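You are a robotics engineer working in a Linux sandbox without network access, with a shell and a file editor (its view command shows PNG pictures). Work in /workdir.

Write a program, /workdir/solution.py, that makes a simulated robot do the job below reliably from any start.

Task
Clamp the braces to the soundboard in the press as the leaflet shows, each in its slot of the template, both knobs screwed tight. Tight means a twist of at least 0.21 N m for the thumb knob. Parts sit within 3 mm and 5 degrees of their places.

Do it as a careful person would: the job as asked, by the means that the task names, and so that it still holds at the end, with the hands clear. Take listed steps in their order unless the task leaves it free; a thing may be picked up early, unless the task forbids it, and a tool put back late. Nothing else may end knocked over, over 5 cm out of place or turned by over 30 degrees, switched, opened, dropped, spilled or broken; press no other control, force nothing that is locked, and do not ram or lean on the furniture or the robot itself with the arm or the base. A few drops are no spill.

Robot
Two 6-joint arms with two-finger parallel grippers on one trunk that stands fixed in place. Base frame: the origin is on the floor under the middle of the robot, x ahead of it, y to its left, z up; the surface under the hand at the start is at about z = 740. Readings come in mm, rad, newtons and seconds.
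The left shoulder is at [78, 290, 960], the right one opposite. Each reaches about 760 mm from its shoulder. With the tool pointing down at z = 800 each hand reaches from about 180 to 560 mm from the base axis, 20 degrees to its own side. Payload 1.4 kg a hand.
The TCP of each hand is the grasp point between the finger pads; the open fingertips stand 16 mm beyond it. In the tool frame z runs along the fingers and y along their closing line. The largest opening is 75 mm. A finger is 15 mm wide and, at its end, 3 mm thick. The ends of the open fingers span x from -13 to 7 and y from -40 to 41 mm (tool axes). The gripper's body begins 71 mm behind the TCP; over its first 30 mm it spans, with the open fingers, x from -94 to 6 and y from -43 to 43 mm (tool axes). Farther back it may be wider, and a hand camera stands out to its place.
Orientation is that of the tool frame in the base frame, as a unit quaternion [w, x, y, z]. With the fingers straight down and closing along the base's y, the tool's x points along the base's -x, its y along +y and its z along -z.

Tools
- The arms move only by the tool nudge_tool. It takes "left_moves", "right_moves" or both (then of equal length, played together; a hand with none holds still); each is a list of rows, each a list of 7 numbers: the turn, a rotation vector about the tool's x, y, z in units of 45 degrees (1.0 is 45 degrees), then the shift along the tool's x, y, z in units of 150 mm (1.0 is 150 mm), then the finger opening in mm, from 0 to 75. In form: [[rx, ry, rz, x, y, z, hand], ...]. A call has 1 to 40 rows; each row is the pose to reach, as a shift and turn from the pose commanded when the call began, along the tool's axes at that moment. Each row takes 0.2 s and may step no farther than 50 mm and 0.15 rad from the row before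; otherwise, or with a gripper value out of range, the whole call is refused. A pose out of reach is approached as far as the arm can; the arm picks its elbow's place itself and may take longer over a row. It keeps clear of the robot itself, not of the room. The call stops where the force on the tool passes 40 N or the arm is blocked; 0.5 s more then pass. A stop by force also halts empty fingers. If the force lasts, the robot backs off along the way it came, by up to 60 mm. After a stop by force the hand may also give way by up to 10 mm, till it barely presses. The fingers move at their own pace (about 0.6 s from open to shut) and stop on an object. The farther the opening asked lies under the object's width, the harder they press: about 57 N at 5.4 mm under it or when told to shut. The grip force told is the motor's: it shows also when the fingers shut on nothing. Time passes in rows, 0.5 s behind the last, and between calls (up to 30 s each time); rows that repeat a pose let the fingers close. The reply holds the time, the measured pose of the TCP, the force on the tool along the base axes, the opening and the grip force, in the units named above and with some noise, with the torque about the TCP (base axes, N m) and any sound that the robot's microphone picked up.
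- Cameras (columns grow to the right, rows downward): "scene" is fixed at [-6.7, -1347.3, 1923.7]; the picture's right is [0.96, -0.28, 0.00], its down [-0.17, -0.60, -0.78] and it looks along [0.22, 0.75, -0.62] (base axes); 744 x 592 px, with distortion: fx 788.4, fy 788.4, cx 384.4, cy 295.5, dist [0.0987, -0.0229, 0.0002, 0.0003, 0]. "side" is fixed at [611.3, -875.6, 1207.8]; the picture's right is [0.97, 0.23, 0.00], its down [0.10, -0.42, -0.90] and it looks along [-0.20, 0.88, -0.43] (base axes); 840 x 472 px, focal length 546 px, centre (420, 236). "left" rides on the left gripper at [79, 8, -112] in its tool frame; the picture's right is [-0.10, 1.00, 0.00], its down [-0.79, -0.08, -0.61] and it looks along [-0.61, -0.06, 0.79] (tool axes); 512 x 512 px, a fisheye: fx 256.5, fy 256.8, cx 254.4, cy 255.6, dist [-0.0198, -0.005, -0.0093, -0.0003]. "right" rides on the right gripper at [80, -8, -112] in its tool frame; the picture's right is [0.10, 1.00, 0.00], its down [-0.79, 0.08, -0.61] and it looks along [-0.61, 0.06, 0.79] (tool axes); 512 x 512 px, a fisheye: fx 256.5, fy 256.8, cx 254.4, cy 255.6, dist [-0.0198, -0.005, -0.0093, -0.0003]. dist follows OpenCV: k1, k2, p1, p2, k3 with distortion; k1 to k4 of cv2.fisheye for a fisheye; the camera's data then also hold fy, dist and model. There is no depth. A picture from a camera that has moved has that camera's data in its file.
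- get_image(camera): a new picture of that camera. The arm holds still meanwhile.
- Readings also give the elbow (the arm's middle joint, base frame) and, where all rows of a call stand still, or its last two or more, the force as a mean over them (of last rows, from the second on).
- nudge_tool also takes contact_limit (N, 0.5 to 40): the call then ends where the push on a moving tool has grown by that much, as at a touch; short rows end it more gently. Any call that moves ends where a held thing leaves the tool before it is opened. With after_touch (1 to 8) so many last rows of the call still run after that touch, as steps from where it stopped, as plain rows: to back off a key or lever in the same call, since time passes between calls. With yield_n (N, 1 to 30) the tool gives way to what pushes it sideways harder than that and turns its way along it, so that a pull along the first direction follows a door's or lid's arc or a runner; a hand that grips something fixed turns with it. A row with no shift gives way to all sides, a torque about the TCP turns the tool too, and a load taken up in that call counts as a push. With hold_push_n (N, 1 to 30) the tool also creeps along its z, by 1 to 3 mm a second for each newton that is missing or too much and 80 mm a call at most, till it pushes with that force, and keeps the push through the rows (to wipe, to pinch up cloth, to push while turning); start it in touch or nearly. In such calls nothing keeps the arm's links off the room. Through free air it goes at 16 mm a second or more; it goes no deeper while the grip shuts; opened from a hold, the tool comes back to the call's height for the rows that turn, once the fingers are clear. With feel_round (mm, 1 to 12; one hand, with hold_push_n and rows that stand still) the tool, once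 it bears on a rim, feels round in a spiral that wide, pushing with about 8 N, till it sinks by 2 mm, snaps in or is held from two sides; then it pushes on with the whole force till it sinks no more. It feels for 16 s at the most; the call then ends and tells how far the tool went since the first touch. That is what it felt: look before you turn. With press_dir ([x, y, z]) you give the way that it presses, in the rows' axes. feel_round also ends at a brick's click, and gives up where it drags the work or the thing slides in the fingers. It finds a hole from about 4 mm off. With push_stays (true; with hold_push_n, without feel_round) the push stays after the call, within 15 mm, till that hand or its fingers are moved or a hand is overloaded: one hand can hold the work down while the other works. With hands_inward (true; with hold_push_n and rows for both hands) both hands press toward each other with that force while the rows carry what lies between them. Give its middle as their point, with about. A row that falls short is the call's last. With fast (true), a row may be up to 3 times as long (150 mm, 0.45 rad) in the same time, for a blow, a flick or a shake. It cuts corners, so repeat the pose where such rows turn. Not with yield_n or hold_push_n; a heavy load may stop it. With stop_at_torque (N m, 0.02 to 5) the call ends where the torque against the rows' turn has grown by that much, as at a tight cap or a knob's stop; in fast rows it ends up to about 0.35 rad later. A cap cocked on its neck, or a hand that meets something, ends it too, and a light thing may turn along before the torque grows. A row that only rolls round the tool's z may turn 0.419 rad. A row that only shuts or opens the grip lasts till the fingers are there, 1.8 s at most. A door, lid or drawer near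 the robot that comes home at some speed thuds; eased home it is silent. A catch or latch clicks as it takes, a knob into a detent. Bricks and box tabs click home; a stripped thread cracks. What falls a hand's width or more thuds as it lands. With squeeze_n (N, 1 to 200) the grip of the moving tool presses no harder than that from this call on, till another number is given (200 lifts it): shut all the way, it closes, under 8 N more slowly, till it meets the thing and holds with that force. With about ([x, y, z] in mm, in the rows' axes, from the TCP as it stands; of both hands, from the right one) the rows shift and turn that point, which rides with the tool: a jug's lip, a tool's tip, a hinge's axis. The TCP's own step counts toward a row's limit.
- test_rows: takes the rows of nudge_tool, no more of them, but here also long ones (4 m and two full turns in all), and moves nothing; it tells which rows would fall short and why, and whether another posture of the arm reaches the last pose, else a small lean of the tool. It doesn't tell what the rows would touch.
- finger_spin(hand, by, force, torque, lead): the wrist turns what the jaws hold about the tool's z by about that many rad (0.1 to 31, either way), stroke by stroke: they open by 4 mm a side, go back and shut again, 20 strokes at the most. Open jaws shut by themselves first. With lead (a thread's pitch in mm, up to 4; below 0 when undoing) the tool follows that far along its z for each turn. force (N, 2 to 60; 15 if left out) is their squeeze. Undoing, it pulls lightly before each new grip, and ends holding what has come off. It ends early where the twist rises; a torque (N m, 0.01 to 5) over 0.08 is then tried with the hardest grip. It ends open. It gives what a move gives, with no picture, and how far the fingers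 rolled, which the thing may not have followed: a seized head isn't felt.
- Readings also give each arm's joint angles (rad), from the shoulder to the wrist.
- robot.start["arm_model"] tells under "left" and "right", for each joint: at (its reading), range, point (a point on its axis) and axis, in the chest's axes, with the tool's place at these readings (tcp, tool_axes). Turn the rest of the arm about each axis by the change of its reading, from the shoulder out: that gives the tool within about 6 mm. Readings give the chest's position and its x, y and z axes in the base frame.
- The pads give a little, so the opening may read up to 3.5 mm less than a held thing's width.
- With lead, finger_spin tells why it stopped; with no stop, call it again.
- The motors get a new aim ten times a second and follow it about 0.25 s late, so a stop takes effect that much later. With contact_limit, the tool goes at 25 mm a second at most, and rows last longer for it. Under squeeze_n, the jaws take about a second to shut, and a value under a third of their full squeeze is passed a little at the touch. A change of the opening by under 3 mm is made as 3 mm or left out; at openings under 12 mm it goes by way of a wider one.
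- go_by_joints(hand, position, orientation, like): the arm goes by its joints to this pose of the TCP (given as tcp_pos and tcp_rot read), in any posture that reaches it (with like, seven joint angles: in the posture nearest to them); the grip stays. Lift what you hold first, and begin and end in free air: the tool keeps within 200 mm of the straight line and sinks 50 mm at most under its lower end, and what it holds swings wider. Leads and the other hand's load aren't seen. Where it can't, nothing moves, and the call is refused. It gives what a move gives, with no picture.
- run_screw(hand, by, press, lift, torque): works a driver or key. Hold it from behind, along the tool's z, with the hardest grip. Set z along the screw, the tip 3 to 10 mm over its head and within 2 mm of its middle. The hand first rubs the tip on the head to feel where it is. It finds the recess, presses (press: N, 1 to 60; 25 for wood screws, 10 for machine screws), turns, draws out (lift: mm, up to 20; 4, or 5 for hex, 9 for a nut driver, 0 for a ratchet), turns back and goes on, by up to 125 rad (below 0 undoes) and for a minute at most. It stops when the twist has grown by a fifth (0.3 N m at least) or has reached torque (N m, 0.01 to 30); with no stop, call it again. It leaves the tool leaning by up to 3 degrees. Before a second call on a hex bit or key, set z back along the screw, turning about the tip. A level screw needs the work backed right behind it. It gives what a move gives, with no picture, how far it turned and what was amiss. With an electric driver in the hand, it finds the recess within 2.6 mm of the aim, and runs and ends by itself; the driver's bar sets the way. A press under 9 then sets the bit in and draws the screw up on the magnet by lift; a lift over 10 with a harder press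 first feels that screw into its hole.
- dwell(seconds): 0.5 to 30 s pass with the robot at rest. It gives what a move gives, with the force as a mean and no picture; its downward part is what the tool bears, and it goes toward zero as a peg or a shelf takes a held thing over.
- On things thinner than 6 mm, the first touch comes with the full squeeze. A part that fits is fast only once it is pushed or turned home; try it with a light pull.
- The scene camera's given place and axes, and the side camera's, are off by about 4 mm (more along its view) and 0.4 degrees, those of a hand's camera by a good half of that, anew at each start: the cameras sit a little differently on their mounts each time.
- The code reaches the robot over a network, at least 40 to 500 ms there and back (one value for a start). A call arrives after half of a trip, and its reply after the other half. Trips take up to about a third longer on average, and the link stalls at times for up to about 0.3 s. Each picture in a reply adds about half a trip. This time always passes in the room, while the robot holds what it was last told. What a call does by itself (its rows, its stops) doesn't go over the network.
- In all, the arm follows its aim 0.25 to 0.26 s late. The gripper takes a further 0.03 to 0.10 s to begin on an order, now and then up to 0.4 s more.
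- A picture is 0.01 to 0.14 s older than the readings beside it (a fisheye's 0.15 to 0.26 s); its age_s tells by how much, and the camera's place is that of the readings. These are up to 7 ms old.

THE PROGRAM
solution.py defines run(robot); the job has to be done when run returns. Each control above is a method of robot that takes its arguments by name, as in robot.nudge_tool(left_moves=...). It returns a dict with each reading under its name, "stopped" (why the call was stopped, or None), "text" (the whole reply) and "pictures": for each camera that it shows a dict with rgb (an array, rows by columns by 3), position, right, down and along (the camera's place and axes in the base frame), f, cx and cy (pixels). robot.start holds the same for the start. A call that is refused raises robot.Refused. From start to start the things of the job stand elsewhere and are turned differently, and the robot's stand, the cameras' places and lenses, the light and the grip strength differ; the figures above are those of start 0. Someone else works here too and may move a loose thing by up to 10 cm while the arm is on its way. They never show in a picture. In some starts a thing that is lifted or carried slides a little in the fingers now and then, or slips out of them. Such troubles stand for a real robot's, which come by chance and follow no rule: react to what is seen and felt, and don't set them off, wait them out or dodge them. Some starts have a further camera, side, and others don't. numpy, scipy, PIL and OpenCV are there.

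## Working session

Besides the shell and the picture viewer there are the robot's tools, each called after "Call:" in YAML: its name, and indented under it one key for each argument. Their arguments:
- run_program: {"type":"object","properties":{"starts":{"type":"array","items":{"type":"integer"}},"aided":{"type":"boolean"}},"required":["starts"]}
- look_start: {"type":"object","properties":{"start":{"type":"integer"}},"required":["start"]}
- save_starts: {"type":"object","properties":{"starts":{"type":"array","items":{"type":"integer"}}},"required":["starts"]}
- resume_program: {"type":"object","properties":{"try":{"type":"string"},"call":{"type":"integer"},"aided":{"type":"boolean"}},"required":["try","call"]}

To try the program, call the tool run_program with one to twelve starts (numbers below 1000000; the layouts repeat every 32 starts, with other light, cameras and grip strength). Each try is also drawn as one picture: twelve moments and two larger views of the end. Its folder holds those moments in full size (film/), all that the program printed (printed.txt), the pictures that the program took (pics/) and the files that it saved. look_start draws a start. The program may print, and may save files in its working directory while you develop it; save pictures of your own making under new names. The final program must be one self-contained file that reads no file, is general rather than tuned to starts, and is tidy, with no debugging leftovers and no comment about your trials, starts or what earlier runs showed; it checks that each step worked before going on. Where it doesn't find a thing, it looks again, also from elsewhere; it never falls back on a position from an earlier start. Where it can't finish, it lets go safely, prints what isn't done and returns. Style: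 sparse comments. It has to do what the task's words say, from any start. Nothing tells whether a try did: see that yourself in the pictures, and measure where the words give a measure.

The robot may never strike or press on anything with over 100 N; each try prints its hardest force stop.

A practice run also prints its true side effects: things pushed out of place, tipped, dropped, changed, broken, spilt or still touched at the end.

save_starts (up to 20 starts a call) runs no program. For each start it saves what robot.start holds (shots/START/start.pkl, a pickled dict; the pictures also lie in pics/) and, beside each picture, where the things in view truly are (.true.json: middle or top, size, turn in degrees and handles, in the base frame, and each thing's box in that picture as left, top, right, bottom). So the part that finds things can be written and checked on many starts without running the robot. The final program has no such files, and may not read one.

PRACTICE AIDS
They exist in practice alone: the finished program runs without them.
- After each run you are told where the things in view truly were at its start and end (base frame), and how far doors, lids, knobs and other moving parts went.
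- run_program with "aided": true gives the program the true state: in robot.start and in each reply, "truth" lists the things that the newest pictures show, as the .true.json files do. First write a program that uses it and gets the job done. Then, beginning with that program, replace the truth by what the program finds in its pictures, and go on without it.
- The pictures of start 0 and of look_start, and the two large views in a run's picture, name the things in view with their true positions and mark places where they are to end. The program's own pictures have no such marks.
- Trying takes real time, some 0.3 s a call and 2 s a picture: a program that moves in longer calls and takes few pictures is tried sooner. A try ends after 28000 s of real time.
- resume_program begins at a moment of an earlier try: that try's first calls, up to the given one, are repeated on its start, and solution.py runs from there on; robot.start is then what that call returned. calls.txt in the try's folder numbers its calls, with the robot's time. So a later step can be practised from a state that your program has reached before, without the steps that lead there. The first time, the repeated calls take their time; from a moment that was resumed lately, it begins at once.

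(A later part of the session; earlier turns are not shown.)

Call:
run_program:
  starts: [457,458,459,460,461,462,463,464,465,466,467,468]

```text
start 457: the program ran to its end; ended at 1870 s after 867 calls; force stops 0; side effects: none; picture: runs/065_start457/film.png
truly, at the start (base frame, mm): spruce soundboard middle [478.0, 330.0, 765.0], turned 176.0 degrees; orange template middle [460.0, -219.0, 767.0], turned 180.0 degrees; cross brace middle [308.0, -213.0, 748.0], turned -40.0 degrees; cross brace middle [509.0, -295.0, 748.0], turned -167.0 degrees; tail block middle [418.0, -481.0, 748.0], turned -163.0 degrees; fan brace middle [623.0, -160.0, 748.0], turned -37.0 degrees; fan brace middle [645.0, -456.0, 748.0], turned 174.0 degrees; fan brace middle [662.0, -342.0, 748.0], turned -114.0 degrees; clear caul middle [343.0, 25.0, 757.0], turned -88.0 degrees; thumb knob middle [517.0, 487.0, 748.0], turned 131.0 degrees; thumb knob middle [293.0, 242.0, 748.0], turned 99.0 degrees; press base middle [535.0, 40.0, 774.0], turned -90.0 degrees; brace holder middle [454.0, -352.0, 743.0], turned -90.0 degrees; soundboard rest middle [463.0, 331.0, 752.0], turned -94.0 degrees; template rest middle [445.0, -218.0, 752.0], turned -90.0 degrees
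truly, at the end (base frame, mm): spruce soundboard middle [535.0, 40.0, 765.0], turned -90.0 degrees; orange template middle [534.0, 40.0, 770.0], turned -90.0 degrees; cross brace middle [534.0, 128.0, 774.0], turned 0.0 degrees; cross brace middle [533.0, 50.0, 774.0], turned 180.0 degrees; tail block middle [533.0, -59.0, 774.0], turned 179.0 degrees; fan brace middle [567.0, -5.0, 774.0], turned -83.0 degrees; fan brace middle [500.0, -4.0, 774.0], turned -97.0 degrees; fan brace middle [534.0, -4.0, 774.0], turned -91.0 degrees; clear caul middle [534.0, 40.0, 799.0], turned -90.0 degrees; thumb knob middle [534.0, -91.0, 801.0], turned 36.0 degrees; thumb knob middle [535.0, 171.0, 801.0], turned 124.0 degrees; brace holder middle [454.0, -352.0, 743.0], turned -90.0 degrees; soundboard rest middle [464.0, 331.0, 752.0], turned -94.0 degrees; template rest middle [445.0, -218.0, 752.0], turned -90.0 degrees
Trouble: the left arm was stopped: stopped in row 8 (left hand): the held thing left the tool; the commanded pose is now the measured one
Trouble: the right arm was stopped: stopped in row 5 (right hand): the held thing left the tool; the commanded pose is now the measured one
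The braces are clamped and both knobs are tight.

start 458: the program ran to its end; ended at 1558 s after 858 calls; force stops 0; side effects: none; picture: runs/065_start458/film.png
truly, at the start (base frame, mm): spruce soundboard middle [362.0, 376.0, 765.0], turned -179.0 degrees; orange template middle [444.0, -159.0, 767.0], turned -179.0 degrees; cross brace middle [309.0, -428.0, 748.0], turned -77.0 degrees; cross brace middle [272.0, -201.0, 748.0], turned -97.0 degrees; tail block middle [632.0, -276.0, 748.0], turned 113.0 degrees; fan brace middle [398.0, -400.0, 748.0], turned -17.0 degrees; fan brace middle [534.0, -443.0, 748.0], turned -98.0 degrees; fan brace middle [591.0, -396.0, 748.0], turned 113.0 degrees; clear caul middle [311.0, 97.0, 757.0], turned -89.0 degrees; thumb knob middle [541.0, 569.0, 748.0], turned -124.0 degrees; thumb knob middle [442.0, 620.0, 748.0], turned -137.0 degrees; soundboard rest middle [347.0, 375.0, 752.0], turned -89.0 degrees; brace holder middle [404.0, -302.0, 743.0], turned -90.0 degrees; template rest middle [429.0, -159.0, 752.0], turned -89.0 degrees
truly, at the end (base frame, mm): spruce soundboard middle [485.0, 90.0, 765.0], turned -90.0 degrees; orange template middle [485.0, 89.0, 770.0], turned -90.0 degrees; cross brace middle [485.0, 100.0, 774.0], turned 0.0 degrees; cross brace middle [485.0, 178.0, 774.0], turned 0.0 degrees; tail block middle [484.0, -11.0, 774.0], turned 180.0 degrees; fan brace middle [451.0, 45.0, 774.0], turned -98.0 degrees; fan brace middle [519.0, 45.0, 774.0], turned -83.0 degrees; fan brace middle [485.0, 45.0, 774.0], turned 90.0 degrees; clear caul middle [485.0, 90.0, 799.0], turned -90.0 degrees; thumb knob middle [484.0, -41.0, 801.0], turned 136.0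 degrees; thumb knob middle [485.0, 221.0, 801.0], turned 127.0 degrees; soundboard rest middle [347.0, 375.0, 752.0], turned -89.0 degrees; brace holder middle [404.0, -302.0, 743.0], turned -90.0 degrees; template rest middle [429.0, -159.0, 752.0], turned -89.0 degrees
Trouble: the fan brace is not at its place
The braces are clamped and both knobs are tight.

start 459: the program ran to its end; ended at 2115 s after 1150 calls; force stops 0; side effects: none; picture: runs/065_start459/film.png
truly, at the start (base frame, mm): spruce soundboard middle [581.0, 317.0, 765.0], turned 179.0 degrees; orange template middle [558.0, -205.0, 767.0], turned 178.0 degrees; cross brace middle [402.0, -205.0, 748.0], turned -82.0 degrees; cross brace middle [574.0, -437.0, 748.0], turned 99.0 degrees; tail block middle [533.0, -274.0, 748.0], turned -18.0 degrees; fan brace middle [758.0, -458.0, 748.0], turned 149.0 degrees; fan brace middle [438.0, -439.0, 748.0], turned 13.0 degrees; fan brace middle [753.0, -274.0, 748.0], turned -50.0 degrees; clear caul middle [443.0, 46.0, 757.0], turned -92.0 degrees; thumb knob middle [389.0, 315.0, 748.0], turned -47.0 degrees; thumb knob middle [416.0, 467.0, 748.0], turned -170.0 degrees; brace holder middle [563.0, -350.0, 743.0], turned -89.0 degrees; template rest middle [543.0, -204.0, 752.0], turned -92.0 degrees
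truly, at the end (base frame, mm): spruce soundboard middle [603.0, 46.0, 765.0], turned -80.0 degrees; orange template middle [603.0, 46.0, 770.0], turned -80.0 degrees; cross brace middle [587.0, 132.0, 774.0], turned 10.0 degrees; cross brace middle [601.0, 56.0, 774.0], turned -170.0 degrees; tail block middle [621.0, -52.0, 774.0], turned 10.0 degrees; fan brace middle [610.0, 2.0, 774.0], turned 100.0 degrees; fan brace middle [644.0, 8.0, 774.0], turned 107.0 degrees; fan brace middle [577.0, -5.0, 774.0], turned 93.0 degrees; clear caul middle [603.0, 46.0, 799.0], turned -80.0 degrees; thumb knob middle [580.0, 174.0, 801.0], turned -90.0 degrees; thumb knob middle [626.0, -84.0, 801.0], turned 88.0 degrees; brace holder middle [563.0, -350.0, 743.0], turned -89.0 degrees; soundboard rest middle [566.0, 318.0, 752.0], turned -91.0 degrees; template rest middle [542.0, -205.0, 752.0], turned -93.0 degrees
Trouble: the left arm was stopped: stopped in row 8 (left hand): the held thing left the tool; the commanded pose is now the measured one
Trouble: the left arm was stopped: stopped in row 7 (left hand): the held thing left the tool; the commanded pose is now the measured one
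Trouble: the left arm was stopped: stopped in row 7 (left hand): the held thing left the tool; the commanded pose is now the measured one
Trouble: the left arm was stopped: stopped in row 7 (left hand): the held thing left the tool; the commanded pose is now the measured one
Trouble: the left arm was stopped: stopped in row 7 (left hand): the held thing left the tool; the commanded pose is now the measured one
Trouble: the left arm was stopped: stopped in row 7 (left hand): the held thing left the tool; the commanded pose is now the measured one
Trouble: the fingers missed the template
The braces are clamped and both knobs are tight.

start 460: the program ran to its end; ended at 1165 s after 598 calls; force stops 0; side effects: none; picture: runs/065_start460/film.png
truly, at the start (base frame, mm): spruce soundboard middle [395.0, 212.0, 765.0], turned 179.0 degrees; orange template middle [410.0, -319.0, 767.0], turned 180.0 degrees; cross brace middle [287.0, -243.0, 748.0], turned -5.0 degrees; cross brace middle [707.0, -438.0, 748.0], turned 103.0 degrees; tail block middle [509.0, -562.0, 748.0], turned -68.0 degrees; fan brace middle [416.0, -530.0, 748.0], turned 152.0 degrees; fan brace middle [261.0, -361.0, 748.0], turned -104.0 degrees; fan brace middle [561.0, -409.0, 748.0], turned -24.0 degrees; clear caul middle [314.0, -55.0, 757.0], turned -93.0 degrees; thumb knob middle [477.0, 412.0, 748.0], turned 31.0 degrees; thumb knob middle [543.0, 199.0, 748.0], turned 21.0 degrees; template rest middle [395.0, -318.0, 752.0], turned -90.0 degrees; press base middle [485.0, -60.0, 774.0], turned -90.0 degrees; soundboard rest middle [380.0, 212.0, 752.0], turned -91.0 degrees; brace holder middle [404.0, -452.0, 743.0], turned -90.0 degrees
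truly, at the end (base frame, mm): spruce soundboard middle [485.0, -60.0, 765.0], turned -90.0 degrees; orange template middle [485.0, -60.0, 770.0], turned -90.0 degrees; cross brace middle [485.0, -50.0, 774.0], turned 0.0 degrees; cross brace middle [485.0, 28.0, 774.0], turned 0.0 degrees; tail block middle [485.0, -159.0, 774.0], turned 0.0 degrees; fan brace middle [485.0, -105.0, 774.0], turned -90.0 degrees; fan brace middle [519.0, -105.0, 774.0], turned -83.0 degrees; fan brace middle [450.0, -104.0, 774.0], turned 83.0 degrees; clear caul middle [485.0, -60.0, 799.0], turned -90.0 degrees; thumb knob middle [485.0, 71.0, 808.0], turned -10.0 degrees; thumb knob middle [250.0, -81.0, 748.0], turned -39.0 degrees; brace holder middle [404.0, -452.0, 743.0], turned -90.0 degrees; template rest middle [395.0, -318.0, 752.0], turned -90.0 degrees; soundboard rest middle [380.0, 212.0, 752.0], turned -90.0 degrees
Trouble: the right arm was stopped: out of reach
Trouble: the right arm was stopped: out of reach
Trouble: the right arm was stopped: out of reach
Trouble: the right arm was stopped: out of reach
Trouble: the right arm was stopped: out of reach
Trouble: the right arm was stopped: out of reach
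Trouble: the right arm was stopped: out of reach
Trouble: the right arm was stopped: out of reach
Trouble: the right arm was stopped: out of reach
Trouble: the right arm was stopped: out of reach
Not done: putting on the right knob, tightening the left knob, tightening the right knob, rechecking the left knob

start 461: the program ran to its end; ended at 2465 s after 1293 calls; force stops 0; side effects: none; picture: runs/065_start461/film.png
truly, at the start (base frame, mm): spruce soundboard middle [505.0, 266.0, 765.0], turned -178.0 degrees; orange template middle [510.0, -269.0, 767.0], turned 180.0 degrees; cross brace middle [652.0, -300.0, 748.0], turned 81.0 degrees; cross brace middle [481.0, -533.0, 748.0], turned -37.0 degrees; tail block middle [355.0, -488.0, 748.0], turned -89.0 degrees; fan brace middle [715.0, -429.0, 748.0], turned -100.0 degrees; fan brace middle [517.0, -423.0, 752.0], turned 0.0 degrees; fan brace middle [712.0, -261.0, 748.0], turned -42.0 degrees; clear caul middle [389.0, -31.0, 757.0], turned -90.0 degrees; thumb knob middle [651.0, 396.0, 748.0], turned 118.0 degrees; thumb knob middle [534.0, 376.0, 748.0], turned 45.0 degrees; soundboard rest middle [490.0, 265.0, 752.0], turned -88.0 degrees; brace holder middle [504.0, -402.0, 743.0], turned -90.0 degrees; template rest middle [495.0, -268.0, 752.0], turned -90.0 degrees
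truly, at the end (base frame, mm): spruce soundboard middle [571.0, -13.0, 765.0], turned -95.0 degrees; orange template middle [571.0, -13.0, 770.0], turned -95.0 degrees; cross brace middle [572.0, -3.0, 774.0], turned 175.0 degrees; cross brace middle [578.0, 74.0, 774.0], turned -5.0 degrees; tail block middle [563.0, -113.0, 774.0], turned -5.0 degrees; fan brace middle [566.0, -57.0, 774.0], turned -95.0 degrees; fan brace middle [600.0, -61.0, 774.0], turned 92.0 degrees; fan brace middle [532.0, -54.0, 774.0], turned -102.0 degrees; clear caul middle [571.0, -14.0, 799.0], turned -95.0 degrees; thumb knob middle [560.0, -144.0, 801.0], turned 22.0 degrees; thumb knob middle [582.0, 117.0, 801.0], turned -24.0 degrees; brace holder middle [503.0, -402.0, 743.0], turned -90.0 degrees; template rest middle [495.0, -268.0, 752.0], turned -90.0 degrees; soundboard rest middle [490.0, 265.0, 752.0], turned -88.0 degrees
Trouble: the left arm was stopped: stopped in row 9 (left hand): the held thing left the tool; the commanded pose is now the measured one
Trouble: the fan brace does not go in
Trouble: the fan brace does not go in
The braces are clamped and both knobs are tight.

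start 462: the program ran to its end; ended at 1561 s after 853 calls; force stops 0; side effects: none; picture: runs/065_start462/film.png
truly, at the start (base frame, mm): spruce soundboard middle [438.0, 317.0, 765.0], turned -178.0 degrees; orange template middle [467.0, -208.0, 767.0], turned 177.0 degrees; cross brace middle [293.0, -211.0, 748.0], turned -73.0 degrees; cross brace middle [294.0, -466.0, 748.0], turned 90.0 degrees; tail block middle [646.0, -404.0, 748.0], turned -39.0 degrees; fan brace middle [479.0, -548.0, 748.0], turned -60.0 degrees; fan brace middle [699.0, -333.0, 748.0], turned -162.0 degrees; fan brace middle [391.0, -441.0, 748.0], turned -177.0 degrees; clear caul middle [326.0, 41.0, 757.0], turned -90.0 degrees; thumb knob middle [553.0, 434.0, 748.0], turned -162.0 degrees; thumb knob middle [618.0, 501.0, 748.0], turned 32.0 degrees; brace holder middle [454.0, -352.0, 743.0], turned -90.0 degrees; soundboard rest middle [423.0, 316.0, 752.0], turned -88.0 degrees; template rest middle [452.0, -206.0, 752.0], turned -93.0 degrees; press base middle [535.0, 40.0, 774.0], turned -90.0 degrees
truly, at the end (base frame, mm): spruce soundboard middle [534.0, 40.0, 765.0], turned -90.0 degrees; orange template middle [535.0, 39.0, 770.0], turned -90.0 degrees; cross brace middle [535.0, 128.0, 774.0], turned 0.0 degrees; cross brace middle [534.0, 49.0, 774.0], turned 180.0 degrees; tail block middle [535.0, -61.0, 774.0], turned 0.0 degrees; fan brace middle [534.0, -5.0, 774.0], turned -90.0 degrees; fan brace middle [500.0, -5.0, 774.0], turned -97.0 degrees; fan brace middle [568.0, -6.0, 774.0], turned -83.0 degrees; clear caul middle [534.0, 39.0, 799.0], turned -90.0 degrees; thumb knob middle [535.0, 171.0, 801.0], turned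 148.0 degrees; thumb knob middle [534.0, -91.0, 801.0], turned -43.0 degrees; soundboard rest middle [424.0, 316.0, 752.0], turned -88.0 degrees; brace holder middle [454.0, -352.0, 743.0], turned -90.0 degrees; template rest middle [452.0, -206.0, 752.0], turned -93.0 degrees
The braces are clamped and both knobs are tight.

start 463: the program ran to its end; ended at 1594 s after 797 calls; force stops 0; side effects: none; picture: runs/065_start463/film.png
truly, at the start (base frame, mm): spruce soundboard middle [406.0, 269.0, 765.0], turned -179.0 degrees; orange template middle [335.0, -294.0, 767.0], turned -166.0 degrees; cross brace middle [265.0, -499.0, 748.0], turned -48.0 degrees; cross brace middle [379.0, -508.0, 748.0], turned 105.0 degrees; tail block middle [618.0, -201.0, 748.0], turned -107.0 degrees; fan brace middle [499.0, -316.0, 748.0], turned -40.0 degrees; fan brace middle [585.0, -460.0, 748.0], turned -109.0 degrees; fan brace middle [443.0, -509.0, 748.0], turned -40.0 degrees; clear caul middle [312.0, -23.0, 757.0], turned -89.0 degrees; thumb knob middle [401.0, 438.0, 748.0], turned 38.0 degrees; thumb knob middle [507.0, 391.0, 748.0], turned 86.0 degrees; template rest middle [320.0, -297.0, 752.0], turned -76.0 degrees; brace holder middle [404.0, -402.0, 743.0], turned -90.0 degrees; press base middle [485.0, -10.0, 774.0], turned -90.0 degrees; soundboard rest middle [391.0, 269.0, 752.0], turned -89.0 degrees
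truly, at the end (base frame, mm): spruce soundboard middle [484.0, -10.0, 765.0], turned -90.0 degrees; orange template middle [484.0, -10.0, 770.0], turned -90.0 degrees; cross brace middle [484.0, 1.0, 774.0], turned 0.0 degrees; cross brace middle [484.0, 78.0, 774.0], turned -180.0 degrees; tail block middle [483.0, -109.0, 774.0], turned 0.0 degrees; fan brace middle [518.0, -54.0, 774.0], turned -83.0 degrees; fan brace middle [450.0, -54.0, 774.0], turned -98.0 degrees; fan brace middle [483.0, -54.0, 774.0], turned 90.0 degrees; clear caul middle [484.0, -10.0, 799.0], turned -90.0 degrees; thumb knob middle [484.0, 121.0, 801.0], turned -12.0 degrees; thumb knob middle [484.0, -141.0, 801.0], turned 1.0 degrees; brace holder middle [404.0, -402.0, 743.0], turned -90.0 degrees; template rest middle [320.0, -297.0, 752.0], turned -76.0 degrees; soundboard rest middle [391.0, 269.0, 752.0], turned -89.0 degrees
The braces are clamped and both knobs are tight.

start 464: the program ran to its end; ended at 1677 s after 854 calls; force stops 0; side effects: none; picture: runs/065_start464/film.png
truly, at the start (base frame, mm): spruce soundboard middle [522.0, 282.0, 765.0], turned 174.0 degrees; orange template middle [440.0, -278.0, 767.0], turned 177.0 degrees; cross brace middle [459.0, -562.0, 748.0], turned 20.0 degrees; cross brace middle [515.0, -216.0, 748.0], turned 179.0 degrees; tail block middle [646.0, -497.0, 748.0], turned 115.0 degrees; fan brace middle [456.0, -495.0, 748.0], turned -173.0 degrees; fan brace middle [749.0, -224.0, 748.0], turned 61.0 degrees; fan brace middle [368.0, -482.0, 748.0], turned 51.0 degrees; clear caul middle [337.0, -6.0, 757.0], turned -91.0 degrees; thumb knob middle [542.0, 431.0, 748.0], turned 0.0 degrees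; thumb knob middle [384.0, 475.0, 748.0], turned 61.0 degrees; brace holder middle [454.0, -402.0, 743.0], turned -90.0 degrees; soundboard rest middle [507.0, 283.0, 752.0], turned -96.0 degrees; template rest middle [425.0, -277.0, 752.0], turned -93.0 degrees
truly, at the end (base frame, mm): spruce soundboard middle [535.0, -10.0, 765.0], turned -90.0 degrees; orange template middle [535.0, -10.0, 770.0], turned -90.0 degrees; cross brace middle [534.0, 0.0, 774.0], turned 0.0 degrees; cross brace middle [535.0, 78.0, 774.0], turned 0.0 degrees; tail block middle [535.0, -109.0, 774.0], turned 180.0 degrees; fan brace middle [534.0, -54.0, 774.0], turned -90.0 degrees; fan brace middle [500.0, -55.0, 774.0], turned 83.0 degrees; fan brace middle [568.0, -54.0, 774.0], turned 97.0 degrees; clear caul middle [535.0, -10.0, 799.0], turned -90.0 degrees; thumb knob middle [535.0, -141.0, 801.0], turned -113.0 degrees; thumb knob middle [535.0, 121.0, 801.0], turned -99.0 degrees; brace holder middle [454.0, -402.0, 743.0], turned -90.0 degrees; template rest middle [425.0, -277.0, 752.0], turned -93.0 degrees; soundboard rest middle [507.0, 283.0, 752.0], turned -96.0 degrees
Trouble: the knob slipped out of the fingers
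The braces are clamped and both knobs are tight.

start 465: the program ran to its end; ended at 1824 s after 926 calls; force stops 0; side effects: none; picture: runs/065_start465/film.png
truly, at the start (base frame, mm): spruce soundboard middle [485.0, 300.0, 765.0], turned 173.0 degrees; orange template middle [517.0, -271.0, 767.0], turned 176.0 degrees; cross brace middle [410.0, -379.0, 752.0], turned -3.0 degrees; cross brace middle [533.0, -202.0, 748.0], turned -10.0 degrees; tail block middle [342.0, -301.0, 748.0], turned -84.0 degrees; fan brace middle [734.0, -400.0, 748.0], turned 70.0 degrees; fan brace middle [653.0, -524.0, 748.0], turned 11.0 degrees; fan brace middle [426.0, -538.0, 748.0], turned -53.0 degrees; clear caul middle [401.0, -16.0, 757.0], turned -93.0 degrees; thumb knob middle [676.0, 473.0, 748.0], turned -9.0 degrees; thumb knob middle [513.0, 489.0, 748.0], turned 3.0 degrees; soundboard rest middle [470.0, 302.0, 752.0], turned -97.0 degrees; brace holder middle [502.0, -405.0, 743.0], turned -93.0 degrees; press base middle [585.0, -10.0, 774.0], turned -90.0 degrees; template rest middle [502.0, -270.0, 752.0], turned -94.0 degrees
truly, at the end (base frame, mm): spruce soundboard middle [574.0, -14.0, 765.0], turned -94.0 degrees; orange template middle [574.0, -13.0, 770.0], turned -94.0 degrees; cross brace middle [580.0, 75.0, 774.0], turned -4.0 degrees; cross brace middle [574.0, -3.0, 774.0], turned -4.0 degrees; tail block middle [567.0, -112.0, 774.0], turned -4.0 degrees; fan brace middle [570.0, -57.0, 774.0], turned 85.0 degrees; fan brace middle [536.0, -55.0, 774.0], turned -101.0 degrees; fan brace middle [605.0, -60.0, 774.0], turned -87.0 degrees; clear caul middle [574.0, -13.0, 799.0], turned -94.0 degrees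; thumb knob middle [565.0, -144.0, 801.0], turned -110.0 degrees; thumb knob middle [583.0, 117.0, 801.0], turned -55.0 degrees; brace holder middle [502.0, -405.0, 743.0], turned -93.0 degrees; soundboard rest middle [471.0, 302.0, 752.0], turned -97.0 degrees; template rest middle [502.0, -270.0, 752.0], turned -94.0 degrees
Trouble: the caul is not where it was
The braces are clamped and both knobs are tight.

start 466: the program ran to its end; ended at 1858 s after 876 calls; force stops 0; side effects: none; picture: runs/065_start466/film.png
truly, at the start (base frame, mm): spruce soundboard middle [611.0, 343.0, 765.0], turned 177.0 degrees; orange template middle [542.0, -211.0, 767.0], turned 178.0 degrees; cross brace middle [557.0, -440.0, 748.0], turned 28.0 degrees; cross brace middle [401.0, -431.0, 748.0], turned 0.0 degrees; tail block middle [614.0, -293.0, 748.0], turned -8.0 degrees; fan brace middle [498.0, -279.0, 748.0], turned -13.0 degrees; fan brace middle [517.0, -373.0, 752.0], turned 0.0 degrees; fan brace middle [361.0, -234.0, 748.0], turned 97.0 degrees; clear caul middle [402.0, 48.0, 757.0], turned -82.0 degrees; thumb knob middle [503.0, 510.0, 748.0], turned -157.0 degrees; thumb knob middle [379.0, 432.0, 748.0], turned -65.0 degrees; brace holder middle [504.0, -352.0, 743.0], turned -90.0 degrees; soundboard rest middle [596.0, 343.0, 752.0], turned -93.0 degrees; template rest middle [527.0, -210.0, 752.0], turned -92.0 degrees
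truly, at the end (base frame, mm): spruce soundboard middle [566.0, 44.0, 765.0], turned -83.0 degrees; orange template middle [566.0, 45.0, 770.0], turned -84.0 degrees; cross brace middle [565.0, 54.0, 774.0], turned -174.0 degrees; cross brace middle [556.0, 132.0, 774.0], turned -174.0 degrees; tail block middle [576.0, -55.0, 774.0], turned 6.0 degrees; fan brace middle [605.0, 3.0, 774.0], turned -77.0 degrees; fan brace middle [537.0, -4.0, 774.0], turned 89.0 degrees; fan brace middle [570.0, 0.0, 774.0], turned 96.0 degrees; clear caul middle [566.0, 44.0, 799.0], turned -83.0 degrees; thumb knob middle [581.0, -86.0, 801.0], turned 96.0 degrees; thumb knob middle [551.0, 174.0, 801.0], turned -108.0 degrees; brace holder middle [504.0, -352.0, 743.0], turned -90.0 degrees; soundboard rest middle [597.0, 343.0, 752.0], turned -93.0 degrees; template rest middle [527.0, -210.0, 752.0], turned -92.0 degrees
The braces are clamped and both knobs are tight.

start 467: the program ran to its end; ended at 1759 s after 893 calls; force stops 0; side effects: none; picture: runs/065_start467/film.png
truly, at the start (base frame, mm): spruce soundboard middle [418.0, 219.0, 765.0], turned 179.0 degrees; orange template middle [449.0, -311.0, 767.0], turned 179.0 degrees; cross brace middle [414.0, -568.0, 748.0], turned 97.0 degrees; cross brace middle [332.0, -526.0, 748.0], turned -155.0 degrees; tail block middle [593.0, -280.0, 748.0], turned -98.0 degrees; fan brace middle [578.0, -555.0, 748.0], turned -46.0 degrees; fan brace middle [499.0, -582.0, 748.0], turned -86.0 degrees; fan brace middle [612.0, -375.0, 748.0], turned 169.0 degrees; clear caul middle [341.0, -57.0, 757.0], turned -92.0 degrees; thumb knob middle [356.0, 142.0, 748.0], turned 128.0 degrees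; thumb knob middle [410.0, 408.0, 748.0], turned -104.0 degrees; soundboard rest middle [403.0, 219.0, 752.0], turned -91.0 degrees; brace holder middle [454.0, -452.0, 743.0], turned -90.0 degrees; press base middle [535.0, -60.0, 774.0], turned -90.0 degrees; template rest middle [434.0, -311.0, 752.0], turned -91.0 degrees
truly, at the end (base frame, mm): spruce soundboard middle [535.0, -60.0, 765.0], turned -90.0 degrees; orange template middle [535.0, -61.0, 770.0], turned -90.0 degrees; cross brace middle [535.0, -50.0, 774.0], turned 180.0 degrees; cross brace middle [534.0, 28.0, 774.0], turned 180.0 degrees; tail block middle [534.0, -161.0, 774.0], turned 0.0 degrees; fan brace middle [501.0, -106.0, 774.0], turned 83.0 degrees; fan brace middle [569.0, -105.0, 774.0], turned -83.0 degrees; fan brace middle [535.0, -105.0, 774.0], turned -90.0 degrees; clear caul middle [534.0, -60.0, 799.0], turned -90.0 degrees; thumb knob middle [535.0, 71.0, 801.0], turned 134.0 degrees; thumb knob middle [535.0, -191.0, 801.0], turned 150.0 degrees; brace holder middle [454.0, -452.0, 743.0], turned -90.0 degrees; template rest middle [434.0, -311.0, 752.0], turned -91.0 degrees; soundboard rest middle [403.0, 219.0, 752.0], turned -91.0 degrees
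Trouble: the knob is not where it was
The braces are clamped and both knobs are tight.

start 468: the program ran to its end; ended at 1832 s after 926 calls; force stops 0; side effects: none; picture: runs/065_start468/film.png
truly, at the start (base frame, mm): spruce soundboard middle [435.0, 298.0, 765.0], turned -169.0 degrees; orange template middle [514.0, -258.0, 767.0], turned 180.0 degrees; cross brace middle [286.0, -502.0, 748.0], turned -54.0 degrees; cross brace middle [282.0, -259.0, 748.0], turned 150.0 degrees; tail block middle [591.0, -454.0, 748.0], turned -71.0 degrees; fan brace middle [479.0, -555.0, 748.0], turned -165.0 degrees; fan brace middle [500.0, -462.0, 743.0], turned -14.0 degrees; fan brace middle [663.0, -307.0, 748.0], turned 32.0 degrees; clear caul middle [292.0, -16.0, 757.0], turned 79.0 degrees; thumb knob middle [576.0, 228.0, 748.0], turned 136.0 degrees; thumb knob middle [273.0, 298.0, 748.0], turned -49.0 degrees; soundboard rest middle [420.0, 295.0, 752.0], turned -79.0 degrees; brace holder middle [404.0, -402.0, 743.0], turned -90.0 degrees; template rest middle [499.0, -257.0, 752.0], turned -90.0 degrees
truly, at the end (base frame, mm): spruce soundboard middle [485.0, -10.0, 765.0], turned -90.0 degrees; orange template middle [484.0, -11.0, 770.0], turned -90.0 degrees; cross brace middle [485.0, 77.0, 774.0], turned 0.0 degrees; cross brace middle [484.0, 0.0, 774.0], turned 180.0 degrees; tail block middle [483.0, -111.0, 774.0], turned 0.0 degrees; fan brace middle [518.0, -55.0, 774.0], turned -83.0 degrees; fan brace middle [450.0, -55.0, 774.0], turned 83.0 degrees; fan brace middle [484.0, -55.0, 774.0], turned 90.0 degrees; clear caul middle [484.0, -11.0, 799.0], turned 90.0 degrees; thumb knob middle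 [484.0, -141.0, 801.0], turned 72.0 degrees; thumb knob middle [485.0, 121.0, 801.0], turned -163.0 degrees; brace holder middle [404.0, -402.0, 743.0], turned -90.0 degrees; soundboard rest middle [421.0, 295.0, 752.0], turned -79.0 degrees; template rest middle [499.0, -257.0, 752.0], turned -90.0 degrees
Trouble: the fan brace is not where it was
The braces are clamped and both knobs are tight.
```

View /workdir/runs/065_start460/film.png

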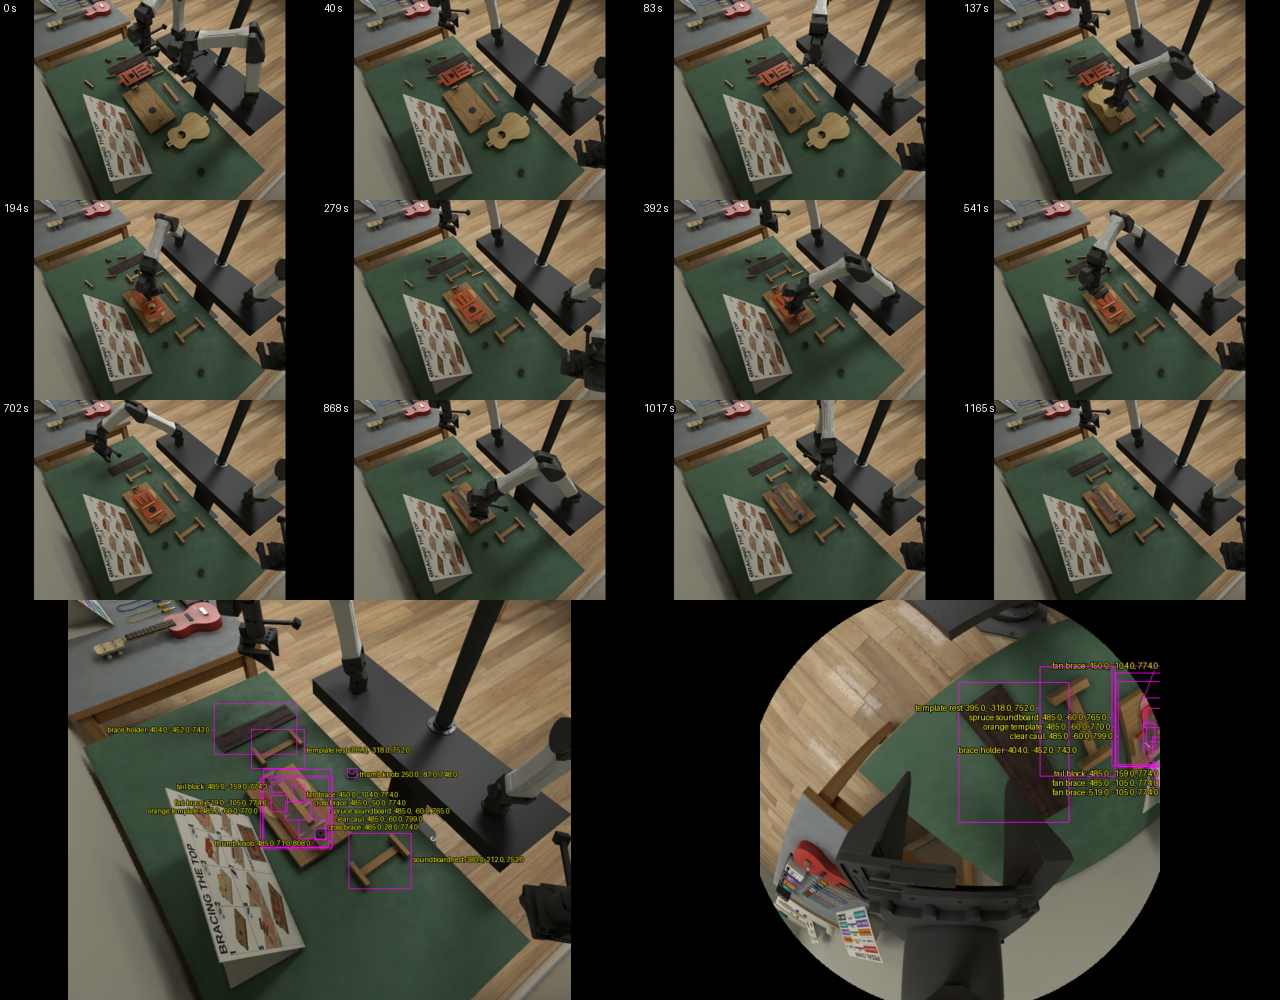

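```bash
cd /workdir && ls runs/065_start460 && tail -60 runs/065_start460/calls.txt | cut -c1-260; wc -l src/*
```

```text
calls.txt
film
film.png
pics
printed.txt
solution.py
539 1052.7 s get_image
540 1055.3 s nudge_tool
541 1055.6 s get_image
542 1059.3 s nudge_tool
543 1060.5 s nudge_tool
544 1063.8 s nudge_tool
545 1064.9 s go_by_joints
546 1068.8 s nudge_tool
547 1070.1 s dwell
548 1070.5 s get_image
549 1073.2 s nudge_tool
550 1073.5 s get_image
551 1075.8 s nudge_tool
552 1076.2 s get_image
553 1078.9 s nudge_tool
554 1079.3 s get_image
555 1082.9 s nudge_tool
556 1084.2 s nudge_tool
557 1087.4 s nudge_tool
558 1088.5 s go_by_joints
559 1092.4 s nudge_tool
560 1093.7 s dwell
561 1094.0 s get_image
562 1096.7 s nudge_tool
563 1097.1 s get_image
564 1099.4 s nudge_tool
565 1099.7 s get_image
566 1102.3 s nudge_tool
567 1102.6 s get_image
568 1106.3 s nudge_tool
569 1107.5 s nudge_tool
570 1110.8 s nudge_tool
571 1111.9 s go_by_joints
572 1116.0 s nudge_tool
573 1117.3 s dwell
574 1117.6 s get_image
575 1120.3 s nudge_tool
576 1120.6 s get_image
577 1122.9 s nudge_tool
578 1123.2 s get_image
579 1125.8 s nudge_tool
580 1126.2 s get_image
581 1129.8 s nudge_tool
582 1131.1 s nudge_tool
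583 1134.5 s nudge_tool
584 1135.5 s go_by_joints
585 1139.5 s nudge_tool
586 1140.9 s dwell
587 1141.2 s get_image
588 1143.9 s nudge_tool
589 1144.2 s get_image
590 1146.4 s nudge_tool
591 1146.8 s get_image
592 1149.4 s nudge_tool
593 1149.8 s get_image
594 1153.5 s nudge_tool
595 1154.7 s nudge_tool
596 1158.0 s nudge_tool
597 1159.0 s go_by_joints
598 1164.8 s nudge_tool
   188 src/a_geom.py
   207 src/b_vision.py
   187 src/c_shapes.py
   264 src/d_arm.py
   199 src/e_find.py
   209 src/f_bench.py
   220 src/g_plan.py
   334 src/h_hands.py
   405 src/i_job.py
  2213 total
```

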